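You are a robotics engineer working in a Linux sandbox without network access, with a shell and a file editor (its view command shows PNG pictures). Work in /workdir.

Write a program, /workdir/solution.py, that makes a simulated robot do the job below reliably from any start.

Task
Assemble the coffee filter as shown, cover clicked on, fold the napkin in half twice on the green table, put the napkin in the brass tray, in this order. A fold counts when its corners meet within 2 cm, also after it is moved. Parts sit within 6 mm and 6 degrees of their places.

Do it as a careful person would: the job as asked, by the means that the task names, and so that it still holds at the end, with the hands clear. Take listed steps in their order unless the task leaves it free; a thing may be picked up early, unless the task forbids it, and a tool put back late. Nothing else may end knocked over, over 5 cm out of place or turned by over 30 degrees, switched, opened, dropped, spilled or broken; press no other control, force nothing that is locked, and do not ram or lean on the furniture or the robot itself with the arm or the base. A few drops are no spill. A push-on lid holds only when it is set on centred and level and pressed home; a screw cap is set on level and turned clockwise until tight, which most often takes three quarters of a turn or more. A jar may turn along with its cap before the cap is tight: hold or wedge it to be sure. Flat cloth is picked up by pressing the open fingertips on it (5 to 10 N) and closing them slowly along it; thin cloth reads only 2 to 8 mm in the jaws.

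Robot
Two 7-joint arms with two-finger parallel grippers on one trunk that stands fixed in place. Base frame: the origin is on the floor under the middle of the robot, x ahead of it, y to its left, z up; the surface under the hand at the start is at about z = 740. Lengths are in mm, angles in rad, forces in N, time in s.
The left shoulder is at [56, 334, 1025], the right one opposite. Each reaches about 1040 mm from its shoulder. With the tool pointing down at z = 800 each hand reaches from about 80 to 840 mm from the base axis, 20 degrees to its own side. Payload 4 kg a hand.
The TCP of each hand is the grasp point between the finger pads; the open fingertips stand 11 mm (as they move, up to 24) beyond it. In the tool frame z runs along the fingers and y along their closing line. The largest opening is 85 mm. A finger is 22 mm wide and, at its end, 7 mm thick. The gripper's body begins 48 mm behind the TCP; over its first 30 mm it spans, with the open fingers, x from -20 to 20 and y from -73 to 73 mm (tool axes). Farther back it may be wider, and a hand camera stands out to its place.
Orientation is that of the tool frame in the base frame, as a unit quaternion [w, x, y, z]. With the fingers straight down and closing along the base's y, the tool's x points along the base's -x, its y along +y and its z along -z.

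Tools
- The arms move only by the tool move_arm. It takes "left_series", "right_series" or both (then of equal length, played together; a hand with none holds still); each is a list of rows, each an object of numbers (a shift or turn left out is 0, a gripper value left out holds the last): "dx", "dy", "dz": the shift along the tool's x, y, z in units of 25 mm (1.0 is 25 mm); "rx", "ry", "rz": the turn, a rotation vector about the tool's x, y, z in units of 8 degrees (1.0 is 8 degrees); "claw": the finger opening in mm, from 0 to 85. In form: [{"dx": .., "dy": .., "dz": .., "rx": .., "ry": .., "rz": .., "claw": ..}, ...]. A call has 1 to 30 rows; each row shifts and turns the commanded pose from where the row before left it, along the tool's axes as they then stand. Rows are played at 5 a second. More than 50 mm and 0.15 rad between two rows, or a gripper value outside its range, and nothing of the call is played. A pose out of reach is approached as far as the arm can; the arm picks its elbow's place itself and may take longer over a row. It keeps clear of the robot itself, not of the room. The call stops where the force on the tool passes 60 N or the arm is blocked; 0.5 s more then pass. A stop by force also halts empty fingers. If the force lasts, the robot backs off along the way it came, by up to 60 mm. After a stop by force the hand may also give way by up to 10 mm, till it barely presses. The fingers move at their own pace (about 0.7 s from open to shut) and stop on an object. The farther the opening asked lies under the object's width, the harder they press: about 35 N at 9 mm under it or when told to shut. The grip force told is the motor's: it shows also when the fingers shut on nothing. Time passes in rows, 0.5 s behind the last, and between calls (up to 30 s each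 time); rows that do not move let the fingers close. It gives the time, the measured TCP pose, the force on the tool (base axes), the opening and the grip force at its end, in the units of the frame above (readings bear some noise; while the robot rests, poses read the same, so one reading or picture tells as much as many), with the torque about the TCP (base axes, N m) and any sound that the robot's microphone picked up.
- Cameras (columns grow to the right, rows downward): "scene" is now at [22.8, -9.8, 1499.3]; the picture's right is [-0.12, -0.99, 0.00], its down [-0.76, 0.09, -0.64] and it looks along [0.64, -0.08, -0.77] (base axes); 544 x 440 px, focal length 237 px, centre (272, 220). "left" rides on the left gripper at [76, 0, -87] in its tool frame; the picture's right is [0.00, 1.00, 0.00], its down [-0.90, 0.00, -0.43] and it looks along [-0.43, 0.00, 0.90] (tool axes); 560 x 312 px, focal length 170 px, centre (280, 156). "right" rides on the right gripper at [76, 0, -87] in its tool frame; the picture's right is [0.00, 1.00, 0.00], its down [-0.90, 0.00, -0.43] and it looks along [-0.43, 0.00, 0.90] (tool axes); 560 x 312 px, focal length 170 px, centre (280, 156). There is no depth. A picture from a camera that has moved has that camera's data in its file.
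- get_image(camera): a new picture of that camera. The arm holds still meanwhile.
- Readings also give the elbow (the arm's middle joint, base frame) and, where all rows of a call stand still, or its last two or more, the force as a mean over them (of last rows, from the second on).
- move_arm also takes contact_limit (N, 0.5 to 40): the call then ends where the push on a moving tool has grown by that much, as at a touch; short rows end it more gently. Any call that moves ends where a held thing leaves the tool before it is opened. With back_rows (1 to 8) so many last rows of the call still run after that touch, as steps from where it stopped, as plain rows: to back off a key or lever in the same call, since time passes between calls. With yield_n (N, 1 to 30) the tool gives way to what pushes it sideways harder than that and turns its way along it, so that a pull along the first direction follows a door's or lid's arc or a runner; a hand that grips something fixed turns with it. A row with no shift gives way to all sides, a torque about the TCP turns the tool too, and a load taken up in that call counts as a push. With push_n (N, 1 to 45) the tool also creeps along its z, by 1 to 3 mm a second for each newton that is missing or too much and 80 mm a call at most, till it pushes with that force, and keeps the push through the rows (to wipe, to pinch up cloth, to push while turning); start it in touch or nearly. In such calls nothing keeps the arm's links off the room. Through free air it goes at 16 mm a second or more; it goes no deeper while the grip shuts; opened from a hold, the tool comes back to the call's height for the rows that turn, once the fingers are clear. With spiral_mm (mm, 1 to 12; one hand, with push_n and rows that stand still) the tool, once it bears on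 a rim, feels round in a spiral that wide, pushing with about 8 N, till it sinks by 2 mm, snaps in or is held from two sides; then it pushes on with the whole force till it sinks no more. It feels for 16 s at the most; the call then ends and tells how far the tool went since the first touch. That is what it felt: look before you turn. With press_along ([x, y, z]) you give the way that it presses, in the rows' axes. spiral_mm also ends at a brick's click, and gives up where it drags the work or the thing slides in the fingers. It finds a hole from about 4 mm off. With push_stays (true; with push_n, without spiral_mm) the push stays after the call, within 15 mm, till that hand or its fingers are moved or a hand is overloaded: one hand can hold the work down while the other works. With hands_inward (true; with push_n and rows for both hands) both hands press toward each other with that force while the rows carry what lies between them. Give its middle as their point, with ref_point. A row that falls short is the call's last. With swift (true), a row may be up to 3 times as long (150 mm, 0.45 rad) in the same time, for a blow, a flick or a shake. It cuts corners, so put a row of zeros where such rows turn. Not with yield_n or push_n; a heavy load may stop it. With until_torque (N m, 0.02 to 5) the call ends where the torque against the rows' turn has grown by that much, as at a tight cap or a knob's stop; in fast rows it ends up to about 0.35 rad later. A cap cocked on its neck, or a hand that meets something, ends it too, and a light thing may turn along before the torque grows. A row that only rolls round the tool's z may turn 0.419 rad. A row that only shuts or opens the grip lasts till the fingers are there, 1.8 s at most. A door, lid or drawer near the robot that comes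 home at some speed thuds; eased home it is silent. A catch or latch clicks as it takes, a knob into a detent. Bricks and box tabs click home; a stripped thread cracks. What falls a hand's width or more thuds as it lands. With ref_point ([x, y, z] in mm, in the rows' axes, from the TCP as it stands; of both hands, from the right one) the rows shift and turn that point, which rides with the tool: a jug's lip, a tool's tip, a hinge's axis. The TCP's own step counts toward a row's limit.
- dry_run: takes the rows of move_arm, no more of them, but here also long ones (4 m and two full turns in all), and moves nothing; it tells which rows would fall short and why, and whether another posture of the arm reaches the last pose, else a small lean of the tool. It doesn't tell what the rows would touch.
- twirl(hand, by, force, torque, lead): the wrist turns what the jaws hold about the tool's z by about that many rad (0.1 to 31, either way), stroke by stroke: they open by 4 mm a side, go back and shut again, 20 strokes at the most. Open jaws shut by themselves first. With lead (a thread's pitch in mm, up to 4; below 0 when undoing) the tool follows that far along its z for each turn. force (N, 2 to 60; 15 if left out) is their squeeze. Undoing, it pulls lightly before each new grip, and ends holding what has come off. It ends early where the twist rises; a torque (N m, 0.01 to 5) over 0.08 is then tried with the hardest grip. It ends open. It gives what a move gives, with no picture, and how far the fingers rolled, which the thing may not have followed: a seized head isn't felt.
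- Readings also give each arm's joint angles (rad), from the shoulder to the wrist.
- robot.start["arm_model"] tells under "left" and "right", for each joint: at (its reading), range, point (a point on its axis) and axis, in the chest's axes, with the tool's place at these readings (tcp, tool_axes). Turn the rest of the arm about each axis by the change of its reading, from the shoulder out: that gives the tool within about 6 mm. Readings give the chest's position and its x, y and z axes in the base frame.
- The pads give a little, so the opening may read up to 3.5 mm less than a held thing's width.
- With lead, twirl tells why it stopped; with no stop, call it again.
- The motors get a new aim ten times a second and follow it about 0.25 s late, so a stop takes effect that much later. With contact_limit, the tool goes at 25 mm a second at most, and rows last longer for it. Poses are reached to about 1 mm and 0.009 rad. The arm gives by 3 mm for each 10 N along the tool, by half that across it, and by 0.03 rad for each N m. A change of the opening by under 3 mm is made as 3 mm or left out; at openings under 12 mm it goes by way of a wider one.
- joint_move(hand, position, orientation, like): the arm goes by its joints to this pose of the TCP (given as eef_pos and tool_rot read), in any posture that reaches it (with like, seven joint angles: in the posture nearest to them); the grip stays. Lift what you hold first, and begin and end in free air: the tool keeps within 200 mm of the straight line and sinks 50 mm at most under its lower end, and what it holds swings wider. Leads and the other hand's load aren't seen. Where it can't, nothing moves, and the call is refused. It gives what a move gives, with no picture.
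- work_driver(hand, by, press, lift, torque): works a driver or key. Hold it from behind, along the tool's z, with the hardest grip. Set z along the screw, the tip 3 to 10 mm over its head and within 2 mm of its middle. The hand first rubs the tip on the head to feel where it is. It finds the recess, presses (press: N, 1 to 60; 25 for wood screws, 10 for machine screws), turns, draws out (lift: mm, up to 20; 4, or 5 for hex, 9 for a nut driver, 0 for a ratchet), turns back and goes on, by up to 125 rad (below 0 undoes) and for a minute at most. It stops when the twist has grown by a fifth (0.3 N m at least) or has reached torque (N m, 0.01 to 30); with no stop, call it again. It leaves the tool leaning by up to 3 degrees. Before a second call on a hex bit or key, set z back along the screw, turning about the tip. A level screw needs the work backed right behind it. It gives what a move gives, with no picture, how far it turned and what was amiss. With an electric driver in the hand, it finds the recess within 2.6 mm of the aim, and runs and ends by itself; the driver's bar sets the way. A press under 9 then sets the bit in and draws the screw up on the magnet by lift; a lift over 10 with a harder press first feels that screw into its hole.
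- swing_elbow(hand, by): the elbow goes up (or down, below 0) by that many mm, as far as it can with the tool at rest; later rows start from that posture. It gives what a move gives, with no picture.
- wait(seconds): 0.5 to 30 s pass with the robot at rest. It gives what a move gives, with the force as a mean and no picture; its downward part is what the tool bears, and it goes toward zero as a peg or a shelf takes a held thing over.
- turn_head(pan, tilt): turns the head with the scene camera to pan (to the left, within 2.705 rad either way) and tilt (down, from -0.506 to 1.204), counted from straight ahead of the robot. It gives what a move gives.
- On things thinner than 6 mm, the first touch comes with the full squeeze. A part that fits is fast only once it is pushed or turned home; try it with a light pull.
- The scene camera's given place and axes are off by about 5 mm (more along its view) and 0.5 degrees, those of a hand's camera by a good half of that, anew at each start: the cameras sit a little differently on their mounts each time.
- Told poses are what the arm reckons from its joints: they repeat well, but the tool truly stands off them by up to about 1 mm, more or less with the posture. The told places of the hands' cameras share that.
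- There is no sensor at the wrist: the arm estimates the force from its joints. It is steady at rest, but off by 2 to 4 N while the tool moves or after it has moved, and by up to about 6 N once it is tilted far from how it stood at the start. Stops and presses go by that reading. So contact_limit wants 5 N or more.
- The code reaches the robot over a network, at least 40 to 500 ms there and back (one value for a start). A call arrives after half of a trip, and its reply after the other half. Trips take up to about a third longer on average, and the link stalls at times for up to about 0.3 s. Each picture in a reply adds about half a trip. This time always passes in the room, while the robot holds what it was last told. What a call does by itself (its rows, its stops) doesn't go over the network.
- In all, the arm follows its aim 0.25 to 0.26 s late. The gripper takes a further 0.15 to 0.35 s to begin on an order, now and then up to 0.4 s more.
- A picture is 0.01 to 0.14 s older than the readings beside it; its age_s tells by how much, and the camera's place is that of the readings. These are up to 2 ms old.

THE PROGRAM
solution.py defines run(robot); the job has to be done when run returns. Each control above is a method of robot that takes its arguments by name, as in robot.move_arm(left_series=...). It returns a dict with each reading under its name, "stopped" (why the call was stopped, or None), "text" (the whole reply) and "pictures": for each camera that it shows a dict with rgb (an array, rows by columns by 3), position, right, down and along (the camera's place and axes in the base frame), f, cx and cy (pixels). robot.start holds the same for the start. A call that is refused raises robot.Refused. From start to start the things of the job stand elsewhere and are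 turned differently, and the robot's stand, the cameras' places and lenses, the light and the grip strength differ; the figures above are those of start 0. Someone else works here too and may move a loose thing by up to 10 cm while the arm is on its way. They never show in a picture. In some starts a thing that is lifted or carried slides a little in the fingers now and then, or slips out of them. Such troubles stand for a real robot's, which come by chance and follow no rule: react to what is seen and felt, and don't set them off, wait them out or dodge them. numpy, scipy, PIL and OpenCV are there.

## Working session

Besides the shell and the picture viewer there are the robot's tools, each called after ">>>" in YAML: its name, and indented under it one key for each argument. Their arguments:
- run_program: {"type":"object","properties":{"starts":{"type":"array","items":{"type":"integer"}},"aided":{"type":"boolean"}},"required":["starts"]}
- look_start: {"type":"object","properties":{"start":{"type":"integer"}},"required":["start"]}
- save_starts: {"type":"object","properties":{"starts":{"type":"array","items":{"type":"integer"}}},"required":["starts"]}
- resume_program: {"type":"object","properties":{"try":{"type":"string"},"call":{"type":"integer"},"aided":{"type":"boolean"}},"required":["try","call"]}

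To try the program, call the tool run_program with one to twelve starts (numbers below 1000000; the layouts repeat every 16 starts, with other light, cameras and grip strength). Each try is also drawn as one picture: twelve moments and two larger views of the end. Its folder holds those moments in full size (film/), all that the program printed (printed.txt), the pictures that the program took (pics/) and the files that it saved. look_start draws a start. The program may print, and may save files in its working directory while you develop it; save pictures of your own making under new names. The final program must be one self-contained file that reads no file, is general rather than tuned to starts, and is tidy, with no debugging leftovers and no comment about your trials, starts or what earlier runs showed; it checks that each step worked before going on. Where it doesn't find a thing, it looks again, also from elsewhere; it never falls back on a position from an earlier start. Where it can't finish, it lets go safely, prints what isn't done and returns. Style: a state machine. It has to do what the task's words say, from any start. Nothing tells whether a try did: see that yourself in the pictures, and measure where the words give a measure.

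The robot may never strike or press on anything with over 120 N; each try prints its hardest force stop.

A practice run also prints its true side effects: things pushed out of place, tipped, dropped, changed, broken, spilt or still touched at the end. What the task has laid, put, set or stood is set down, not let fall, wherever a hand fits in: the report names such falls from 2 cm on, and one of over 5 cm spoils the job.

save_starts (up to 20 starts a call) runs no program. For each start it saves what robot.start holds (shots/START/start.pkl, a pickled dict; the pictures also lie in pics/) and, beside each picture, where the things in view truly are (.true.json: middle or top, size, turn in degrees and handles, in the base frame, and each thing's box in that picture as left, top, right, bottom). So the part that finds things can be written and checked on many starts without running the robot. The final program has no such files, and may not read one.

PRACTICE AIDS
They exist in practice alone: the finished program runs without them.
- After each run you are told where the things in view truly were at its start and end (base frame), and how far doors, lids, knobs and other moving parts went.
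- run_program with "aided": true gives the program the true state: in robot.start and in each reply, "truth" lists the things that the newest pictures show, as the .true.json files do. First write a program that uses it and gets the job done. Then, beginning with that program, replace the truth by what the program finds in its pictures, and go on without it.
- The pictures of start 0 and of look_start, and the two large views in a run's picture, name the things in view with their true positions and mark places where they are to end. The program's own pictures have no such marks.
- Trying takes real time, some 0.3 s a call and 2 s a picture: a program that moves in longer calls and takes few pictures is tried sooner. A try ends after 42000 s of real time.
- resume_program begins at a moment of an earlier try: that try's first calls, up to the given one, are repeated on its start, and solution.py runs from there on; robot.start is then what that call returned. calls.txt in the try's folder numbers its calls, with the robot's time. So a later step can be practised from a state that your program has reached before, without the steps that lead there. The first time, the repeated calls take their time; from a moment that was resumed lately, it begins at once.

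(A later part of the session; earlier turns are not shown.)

```bash
cd /workdir; cat dev/ld.py; ls runs/068_start104 | head -80 | tr '\n' ' '; cat runs/068_start104/state_0*take_stock.txt | cut -c1-1500 | head -c 3500
```

```text
import glob, pickle, sys, time, numpy as np, cv2
np.set_printoptions(precision=1, suppress=True, linewidth=200)
exec(''.join(open(f).read() for f in sorted(glob.glob('/workdir/src/*.py'))))
def hand_of(d):
    c = d['cam']
    if c == 'scene': return None
    w, x, y, z = d['last'][c + '_tool_rot']; return Pose(np.array(d['last'][c + '_eef_pos'], float), Rotation.from_quat([x, y, z, w]).as_matrix(), d['last'][c + '_grip_width'])
def mounts(run):
    import re
    l = [l for l in open(glob.glob(f'/workdir/runs/{run}/log.txt')[0]) if l.startswith('calib')]
    return {k: np.array(v) for k, v in eval(l[0][l[0].index('{'):]).items()} if l else {}
def load(f):
    d = pickle.load(open(f, 'rb')); v = View(d['cam'], d['pic'], d.get('mount', np.zeros(6)), hand_of(d)); v.truth = d['truth']; v.who = d.get('who'); v.last = d['last']; v.name = f.split('runs/')[-1][:-4]; return v
def views(run):
    vs = [load(f) for f in sorted(glob.glob(f'/workdir/runs/{run}/p[0-9]*.pkl'))]; m = mounts(run)
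    for v in vs:
        if v.camera in m: v.remount(m[v.camera])
    return vs
NAME = dict(saucer='drip saucer', pot='filter pot', chamber='coffee chamber', plunger='plunger', cover='filter cover')
def runs(pat): return [r.split('/')[-1] for r in sorted(glob.glob('/workdir/runs/' + pat))]
def sheet(ims, cols, out='/tmp/s.png', names=None):
    ims = [np.ascontiguousarray(np.clip(i if i.ndim == 3 else np.dstack([i] * 3), 0, 255).astype('u1')[..., ::-1]) for i in ims]
    h, w = max(i.shape[0] for i in ims), max(i.shape[1] for i in ims); ims = [np.pad(i, ((0, h - i.shape[0]), (0, w - i.shape[1]), (0, 0))) for i in ims]
    for i, n in zip(ims, names or []): cv2.putText(i, str(n), (2, 12), 0, .42, (0, 255, 255))
    while len(ims) % cols: ims.append(ims[0] * 0)
    cv2.imwrite(out, np.vstack([np.hstack(ims[i:i + cols]) for i in range(0, len(ims), cols)]))
calls.txt film film.png log.txt p003.pkl p003.png p005.pkl p005.png p007.pkl p007.png p010.pkl p010.png p012.pkl p012.png p016.pkl p016.png p018.pkl p018.png p020.pkl p020.png p025.pkl p025.png p032.pkl p032.png p033.pkl p033.png p051.pkl p051.png p053.pkl p053.png p055.pkl p055.png p056.pkl p056.png p058.pkl p058.png p060.pkl p060.png p068.pkl p068.png p070.pkl p070.png p072.pkl p072.png p073.pkl p073.png p075.pkl p075.png p077.pkl p077.png p085.pkl p085.png p087.pkl p087.png p089.pkl p089.png p090.pkl p090.png p092.pkl p092.png p094.pkl p094.png p102.pkl p102.png p104.pkl p104.png p106.pkl p106.png p107.pkl p107.png p109.pkl p109.png p111.pkl p111.png p119.pkl p119.png p121.pkl p121.png p123.pkl p123.png {'name': 'take_stock', 'd': {'mounts': {'left': array([ 0.221294,  0.194519, -2.968849, -0.410267,  0.002666,  0.02994 ]), 'right': array([ 0.531415, -3.313426, -4.798293, -0.607698,  0.095149, -0.099256]), 'scene': array([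 4.278545, -4.785075,  7.189521,  0.162539, -0.279645, -0.629266])}, 'head': (0.0, 1.05), 'napkin': array([515.707275,  89.354599, 740.      ]), 'places': {}, 'todo': [Part(name='pot', radius=26.7, rim=60, step=49, height=60, grip=48, width=54, seat=3), Part(name='chamber', radius=26.4, rim=66, step=8, height=66, grip=52, width=54, seat=55), Part(name='plunger', radius=23.2, rim=2.5, step=None, height=32, grip=44, width=12, seat=87), Part(name='cover', radius=28.5, rim=9, step=None, height=25, grip=38, width=16, seat=113)], 'held': None, 'tried': None, 'tilt': 0, 'foot_in_hand': None, 'up_in_hand': None, 'rest': None, 'clicks_before': 0, 'clicked': False, 'tray': None, 'tray_angle': None, 'angle': 0.0, 'folds': 0, 'corner': None, 'goal': None, 'overhang': 28.0, 'gripped': None}, 'aim': {'left': Pose(p=array([465.707275, 109.354599, 940.      ]), R=array([[ 0.,  1.,  0.],
       [ 1., -0.,  0.],
       [ 0.,  0., -1.]]), claw=None), 'right': Pose(p=array([ 430., -470., 1010.]), R=array([[ 0.,  1.,  0.],
       [ 1., -0.,  0.],
       [ 0.,  0., -1.]]), claw=None)}, 'room': {'edge': np.float64(309.4011862965552), 'things': {}}}{'name': 'take_stock', 'd': {'mounts': {'left': array([ 0.221294,  0.194519, -2.968849, -0.410267,  0.002666,  0.02994 ]), 'right': array([ 0.531415, -3.313426, -4.798293, -0.607698,  0.095149, -0.099256]), 'scene': array([ 4.278545, -4.785075,  7.189521,  0.162539, -0.279645, -0.629266])}, 'head': (0.0, 1.05), 'napkin': array([515.707275,  89.354599, 740.      ]), 'places': {Part(name='chamber', radius=26.4, rim=66, step=8, height=66, grip=52, width=54, seat=55): array([521.001186, 564.954599, 740.      ]), Part(name='cover', radius=28.5, rim=9, step=None, height=25, grip=38, width=16, seat=113): array([497.901186, 388.854599, 740.      ]), Part(name='plunger',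 radius=23.2, rim=2.5, step=None, height=32, grip=44, width=12, seat=87): array([647.201186, 349.154599, 740.      ]), Part(name='pot', radius=26.7, rim=60, step=49, height=60, grip=48, width=54, seat=3): array([550.901186, 476.504599, 740.      ]), Part(name='saucer', radius=43.5, rim=12, step=None, height=12, grip=None, width=None, seat=0): array([407.901186, 541.854599, 740.      ])}, 'todo': [Part(name='pot', radius=26.7, rim=60, step=49, height=60, grip=48, width=54, seat=3), Part(name='chamber', radius=26.4, rim=66, step=8, height=66, grip=52, width=54, seat=55), Part(name='plunger', radius=23.2, rim=2.5, step=None, height=32, grip=44, width=12, seat=87), Part(name='cover', radius=28.5, rim=9, step=None, height=25
       [ 1., -0.,  0.],
       [ 0.,  0., -1.]]), claw=None), 'clicks_before': 0, 'clicked': False, 'tray': None, 'tray_angle': None, 'angle': 0.0, 'folds': 0, 'corner': None, 'goal': None, 'overhang': 28.0, 'gripped': None}, 'aim': {'left': Pose(p=array([592.5, 498.9, 870.9]), R=array([[-0.211462, -0.977386,  0.      ],
       [-0.977386,  0.211462,  0.      ],
       [ 0.      ,  0.      , -1.      ]]), claw=None), 'right': Pose(p=array([ 430., -470., 1010.]), R=array([[ 0.,  1.,  0.],
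       [ 1., -0.,  0.],
       [ 0.,  0., -1.]]), claw=None)}, 'room': {'edge': np.float64(309.4011862965552), 'things': {Part(name='chamber', radius=26.4, rim=66, step=8, height=66, grip=52, width=54, seat=55): [(np.float64(521.001186296555
```

View /workdir/runs/068_start104/p056.png

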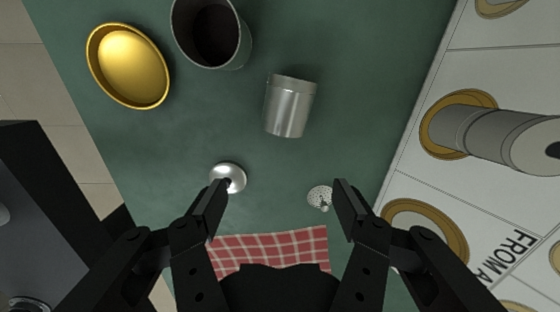

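```bash
cd /workdir; for s in 104 112 114 101; do echo == $s; grep -A1 -E "grip:1045 stand_up" runs/068_start$s/log.txt | grep -v "^--" | cut -c1-170; grep -E "plan standing" runs/068_start$s/log.txt | tr '\n' ' '; done; sed -n 60,66p runs/068_start104/calls.txt | cut -c1-400
```

```text
== 104
#63 move_arm 128.1 grip:1045 stand_up:1131 {'contact_limit': 10} l [591.1, 507.5, 779.8] F[2.0, 0.7, 4.9] w78.3 g1.1
    | stopped in row 11 (left hand): the force on the tool changed by as much as was asked; the commanded pose now lies on the row's line, as far along as the tool got
#80 move_arm 153.5 grip:1045 stand_up:1131 {'contact_limit': 10} l [589.5, 510.3, 779.1] F[1.6, -1.4, 4.3] w78.3 g0.9
    | stopped in row 11 (left hand): the force on the tool changed by as much as was asked; the commanded pose now lies on the row's line, as far along as the tool got
#97 move_arm 182.2 grip:1045 stand_up:1131 {'contact_limit': 10} l [590.2, 509.1, 779.1] F[1.3, 1.6, 4.0] w78.3 g0.9
    | stopped in row 11 (left hand): the force on the tool changed by as much as was asked; the commanded pose now lies on the row's line, as far along as the tool got
#114 move_arm 209.9 grip:1045 stand_up:1131 {'contact_limit': 10} l [590.9, 509.8, 779.3] F[0.1, 1.4, 1.5] w78.3 g0.4
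    | stopped in row 11 (left hand): the force on the tool changed by as much as was asked; the commanded pose now lies on the row's line, as far along as the tool got
#131 move_arm 237.9 grip:1045 stand_up:1131 {'contact_limit': 10} l [589.7, 510.3, 778.8] F[-0.6, -1.1, 4.6] w78.3 g0.1
    | stopped in row 11 (left hand): the force on the tool changed by as much as was asked; the commanded pose now lies on the row's line, as far along as the tool got
#148 move_arm 266.0 grip:1045 stand_up:1131 {'contact_limit': 10} l [590.6, 509.3, 779.3] F[-0.1, 0.2, 4.5] w78.3 g0.9
    | stopped in row 11 (left hand): the force on the tool changed by as much as was asked; the commanded pose now lies on the row's line, as far along as the tool got
#165 move_arm 291.9 grip:1045 stand_up:1131 {'contact_limit': 10} l [592.3, 509.4, 780.0] F[1.0, -1.1, 1.6] w78.3 g0.5
    | stopped in row 11 (left hand): the force on the tool changed by as much as was asked; the commanded pose now lies on the row's line, as far along as the tool got
plan standing 81.9774796471555 plan standing 83.6103494029613 plan standing 83.61034940296135 plan standing 85.57315219397339 plan standing 82.71539676162573 plan standing 84.87278643788167 plan standing 85.22410792717201 == 112
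#64 move_arm 123.6 grip:1045 stand_up:1131 {'contact_limit': 10} l [742.6, 161.6, 771.1] F[0.6, 0.9, 0.4] w77.9 g0.1
#65 move_arm 125.5 grip:1047 stand_up:1131  l [742.5, 161.6, 771.1] F[0.8, 0.9, 0.6] w52.8 g29.7
#83 move_arm 163.8 grip:1045 stand_up:1131 {'contact_limit': 10} l [593.6, 267.7, 777.9] F[1.6, -0.5, -0.2] w77.9 g0.0
    | stopped in row 11 (left hand): the force on the tool changed by as much as was asked; the commanded pose now lies on the row's line, as far along as the tool got
#100 move_arm 191.2 grip:1045 stand_up:1131 {'contact_limit': 10} l [592.0, 266.3, 771.4] F[1.2, 0.1, -0.3] w77.9 g0.1
#101 move_arm 193.1 grip:1047 stand_up:1131  l [591.7, 265.8, 771.4] F[1.8, 0.8, -0.2] w52.8 g29.7
plan standing 49.9541137008672 plan standing 81.60785188776934 plan standing 86.52363825639311 == 114
#76 move_arm 166.4 grip:1045 stand_up:1131 {'contact_limit': 10} l [548.2, 495.7, 769.1] F[-0.1, -0.9, 0.4] w77.9 g0.0
#77 move_arm 168.6 grip:1047 stand_up:1131  l [548.1, 495.4, 769.3] F[0.2, -0.6, 0.3] w53.5 g26.6
#157 move_arm 350.5 grip:1045 stand_up:1131 {'contact_limit': 10} l [284.1, 488.5, 770.4] F[2.2, -0.2, 0.6] w77.9 g0.0
#158 move_arm 352.5 grip:1047 stand_up:1131  l [284.1, 488.3, 770.4] F[2.1, -0.1, 0.7] w53.5 g27.0
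plan standing 106.86635278856251 plan standing 105.472 == 101
#71 move_arm 132.3 grip:1045 stand_up:1131 {'contact_limit': 10} l [507.6, 299.5, 772.3] F[0.1, 0.5, 0.0] w77.9 g0.1
#72 move_arm 134.1 grip:1047 stand_up:1131  l [507.2, 299.7, 772.1] F[0.3, 0.2, 0.0] w52.7 g34.9
plan standing 103.72176623991474 60 119.6 s get_image
61 124.3 s move_arm
62 125.2 s move_arm
63 128.1 s move_arm
64 129.7 s move_arm
65 131.0 s move_arm
66 132.0 s move_arm
```

```bash
cd /workdir; for r in runs/066_* runs/067_* runs/068_*; do if grep -q "NAP END" $r/log.txt; then echo "$(basename $r) $(grep 'plan tray' $r/log.txt | tail -1 | cut -c10-)"; grep -E "NAP draw_pack" $r/log.txt | tail -1| sed 's/.*frame/   fold/; s/seen.*spread/sp/'; grep -E "NAP carry_pack" $r/log.txt | tail -1 | sed 's/.*\]/   held/'; grep "NAP END" $r/log.txt | sed 's/NAP/  /'; fi; done; cat dev/x2.py
```

```text
066_start21  (np.float64(104.43894876858484), np.float64(-76.5)) 13.5
   fold 13 2 11 | 6 16 1 | -2 2 1 | 10 8 7 sp 18
   held 180 -357 54 | 188 -346 39 | 177 -344 49 | 184 -352 47 spread 20
   END -85 81 7 | -81 85 5 | -80 95 5 | -77 83 7 spread 15 top 26.0
066_start22  (np.float64(74.43894876858465), np.float64(-7.5)) -7.5
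   fold 16 4 11 | 2 9 1 | 1 3 2 | 10 7 5 sp 17
   held 152 -408 53 | 140 -403 45 | 139 -408 50 | 148 -404 48 spread 15
   END -61 -95 9 | -77 -95 5 | -79 -94 5 | -67 -90 7 spread 17 top 24.0
066_start27  (np.float64(74.43894876858465), np.float64(-15.0)) -15.0
   fold 13 -2 4 | 0 8 1 | 0 1 2 | 9 5 3 sp 16
   held 169 -453 57 | 158 -442 44 | 158 -449 51 | 165 -447 50 spread 20
   END -64 -98 7 | -78 -91 5 | -77 -94 5 | -68 -91 7 spread 15 top 25.0
067_start16  (30, -90, 0, (45, 45))
   fold 9 2 4 | 4 0 1 | 2 0 2 | 12 6 3 sp 12
   held 174 -456 53 | 172 -449 49 | 170 -449 51 | 180 -455 48 spread 12
   END -89 72 12 | -94 88 5 | -91 82 6 | -81 72 9 spread 20 top 25.0
067_start17  (40, 0, 0, (25, 45))
   fold 8 4 3 | 6 2 1 | 2 3 1 | 11 10 2 sp 11
   held 223 -534 51 | 222 -532 47 | 219 -534 48 | 225 -528 45 spread 9
   END -70 -95 7 | -73 -98 5 | -78 -95 5 | -69 -87 6 spread 11 top 27.0
067_start19  (30, -90, 0, (45, 45))
   fold 3 5 3 | 7 2 1 | 2 3 1 | 5 11 2 sp 9
   held 83 -313 51 | 87 -315 48 | 83 -311 49 | 89 -310 44 spread 9
   END -97 70 7 | -100 68 5 | -95 73 5 | -89 69 6 spread 11 top 28.0
067_start20  (100, -90, 0, (45, 31))
   fold 6 -4 4 | 0 3 1 | -2 0 2 | 4 3 3 sp 9
   held 164 -268 61 | 167 -262 50 | 166 -261 53 | 168 -265 52 spread 12
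   END -89 84 7 | -83 95 5 | -83 93 6 | -81 87 7 spread 12 top 37.0
067_start25  (0, 0, 0, (45, 45))
   fold 9 -3 6 | 3 2 1 | 0 1 2 | 8 6 4 sp 10
   held 86 -381 57 | 82 -376 49 | 80 -377 51 | 85 -374 49 spread 10
   END -72 -98 6 | -79 -94 5 | -82 -90 5 | -73 -90 6 spread 12 top 27.0
067_start26  (1, 0, 0, (45, 45))
   fold 14 1 6 | -1 9 1 | 0 1 2 | 12 6 3 sp 17
   held 166 -343 52 | 156 -333 42 | 155 -339 49 | 166 -338 47 spread 17
   END -68 -90 8 | -82 -86 5 | -82 -89 6 | -70 -83 7 spread 14 top 26.0
067_start28  (0, 0, 0, (45, 45))
   fold 10 -1 3 | 11 6 1 | 2 1 1 | 9 6 3 sp 10
   held 167 -416 55 | 166 -407 45 | 159 -414 50 | 164 -410 49 spread 13
   END -70 -97 7 | -72 -95 5 | -81 -92 5 | -72 -89 6 spread 12 top 28.0
068_start18  (0, 0, 0, (45, 45))
   fold 5 -3 7 | 8 3 1 | 2 4 2 | 5 4 3 sp 8
   held 108 -416 53 | 111 -409 45 | 105 -409 45 | 107 -409 46 spread 11
   END -82 -99 6 | -77 -93 5 | -85 -88 5 | -83 -89 6 spread 11 top 29.0
068_start23  (20, 0, 0, (35, 45))
   fold 3 -3 4 | 6 3 1 | 1 4 1 | 4 3 3 sp 7
   held 232 -336 54 | 236 -328 44 | 232 -329 46 | 233 -330 47 spread 13
   END -64 -97 6 | -75 -79 5 | -65 -89 5 | -65 -88 6 spread 21 top 31.0
068_start24  (0, 0, 0, (45, 45))
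   fold 2 2 6 | 12 2 1 | 7 2 1 | 8 7 5 sp 10
   held 108 -343 53 | 119 -343 49 | 114 -342 50 | 114 -339 48 spread 11
   END -77 -91 8 | -68 -94 5 | -72 -88 6 | -70 -86 7 spread 9 top 29.0
068_start29  (30, -90, 0, (45, 45))
   fold 1 -2 2 | 6 9 1 | 3 10 2 | 0 8 2 sp 12
   held 203 -348 54 | 211 -356 42 | 212 -355 43 | 210 -352 46 spread 16
   END -91 75 7 | -76 72 4 | -75 76 5 | -80 74 6 spread 15 top 30.0
068_start30  (30, -90, 0, (45, 45))
   fold 2 4 2 | 17 4 1 | 11 6 1 | 7 10 2 sp 14
   held 234 -204 48 | 234 -219 47 | 235 -213 46 | 238 -209 43 spread 15
   END -89 73 7 | -91 65 5 | -86 67 6 | -81 70 6 spread 11 top 29.0
068_start31  (0, 0, 0, (45, 45))
   fold 2 -1 6 | 3 7 1 | 0 9 1 | 2 8 4 sp 11
   held 112 -345 56 | 114 -336 45 | 111 -335 44 | 113 -337 46 spread 15
   END -78 -89 6 | -82 -73 5 | -80 -76 5 | -78 -78 6 spread 16 top 29.0

import os as _os
_S = int(_os.getcwd().split('start')[-1]) if 'start' in _os.getcwd() else 0
_V = {16: (-33, 32, 20), 17: (-33, 32, 20), 18: (-33, 32, 20), 19: (-33, 32, 20), 20: (-37, 25, 20), 23: (-37, 25, 20), 24: (-33, 32, 0), 25: (-33, 32, 20), 26: (-37, 25, 0), 28: (-33, 32, 0), 29: (-37, 25, 20), 30: (-33, 32, 20)}
TURNED, PITCH, SAG = _V.get(_S, (-33, 32, 20))
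log('VARIANT', TURNED, PITCH, SAG)
```

```bash
cd /workdir; cat dev/sub.py; grep -h "tray again" runs/06[6-8]*/log.txt | sort | uniq -c | sort -rn | head -5; grep -h PRINT runs/06[5-8]_start[0-9]/log.txt runs/06[5-8]_start[0-9][0-9]/log.txt 2>/dev/null | sort | uniq -c | sort -rn | cut -c1-150| head -30
```

```text
def sub(f, a, b):
    f = '/workdir/src/' + f; s = open(f).read(); assert s.count(a) == 1, (f, a, s.count(a)); open(f, 'w').write(s.replace(a, b))
def cut(f, a, b, new):
    """replace from the start of a up to the start of b"""
    f = '/workdir/src/' + f; s = open(f).read(); assert s.count(a) == 1, (f, a, s.count(a)); i = s.index(a); j = s.index(b, i + 1) if b else len(s); open(f, 'w').write(s[:i] + new + s[j:])
      9 tray again [0. 0. 0.] 0.0
      1 tray again [0.37892137 0.81019664 0.        ] 0.0
      1 tray again [-0.37690307  0.24071576  0.        ] 0.0
      1 tray again [-0.02617695  0.99965732  0.        ] 0.0
      1 tray again [ 0.91354546 -0.40673664  0.        ] 0.0
     42 PRINT survey: a pose is out of reach
     34 PRINT fetch_part: the pot is not where it was
     20 PRINT survey: the napkin was not found
      6 PRINT The filter is assembled, and the napkin lies folded in the tray.
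      5 PRINT stack_part: the pot has slid in the fingers
      5 PRINT stack_part: it slipped from the fingers
      5 PRINT not done
      5 PRINT fetch_part: it slipped from the fingers
      4 PRINT fetch_part: the pot is not in the fingers
      3 PRINT fetch_part: the chamber is not in the fingers
      3 PRINT draw_pack: the pack was not felt
      2 PRINT grip_strip: the napkin is not in the right hand
      2 PRINT double_strip: the napkin's corner is not where it should be
      1 PRINT take_stock: the saucer was not found
      1 PRINT survey: the table's edge was not found
      1 PRINT stack_part: the cover has slid in the fingers
      1 PRINT stack_part: the arm was stopped
      1 PRINT grip_strip: the arm was stopped
      1 PRINT fetch_part: the pot has slid in the fingers
      1 PRINT fetch_part: the plunger is not where it was
      1 PRINT fetch_part: the cover is not in the fingers
      1 PRINT carry_pack: a pose is out of reach
```

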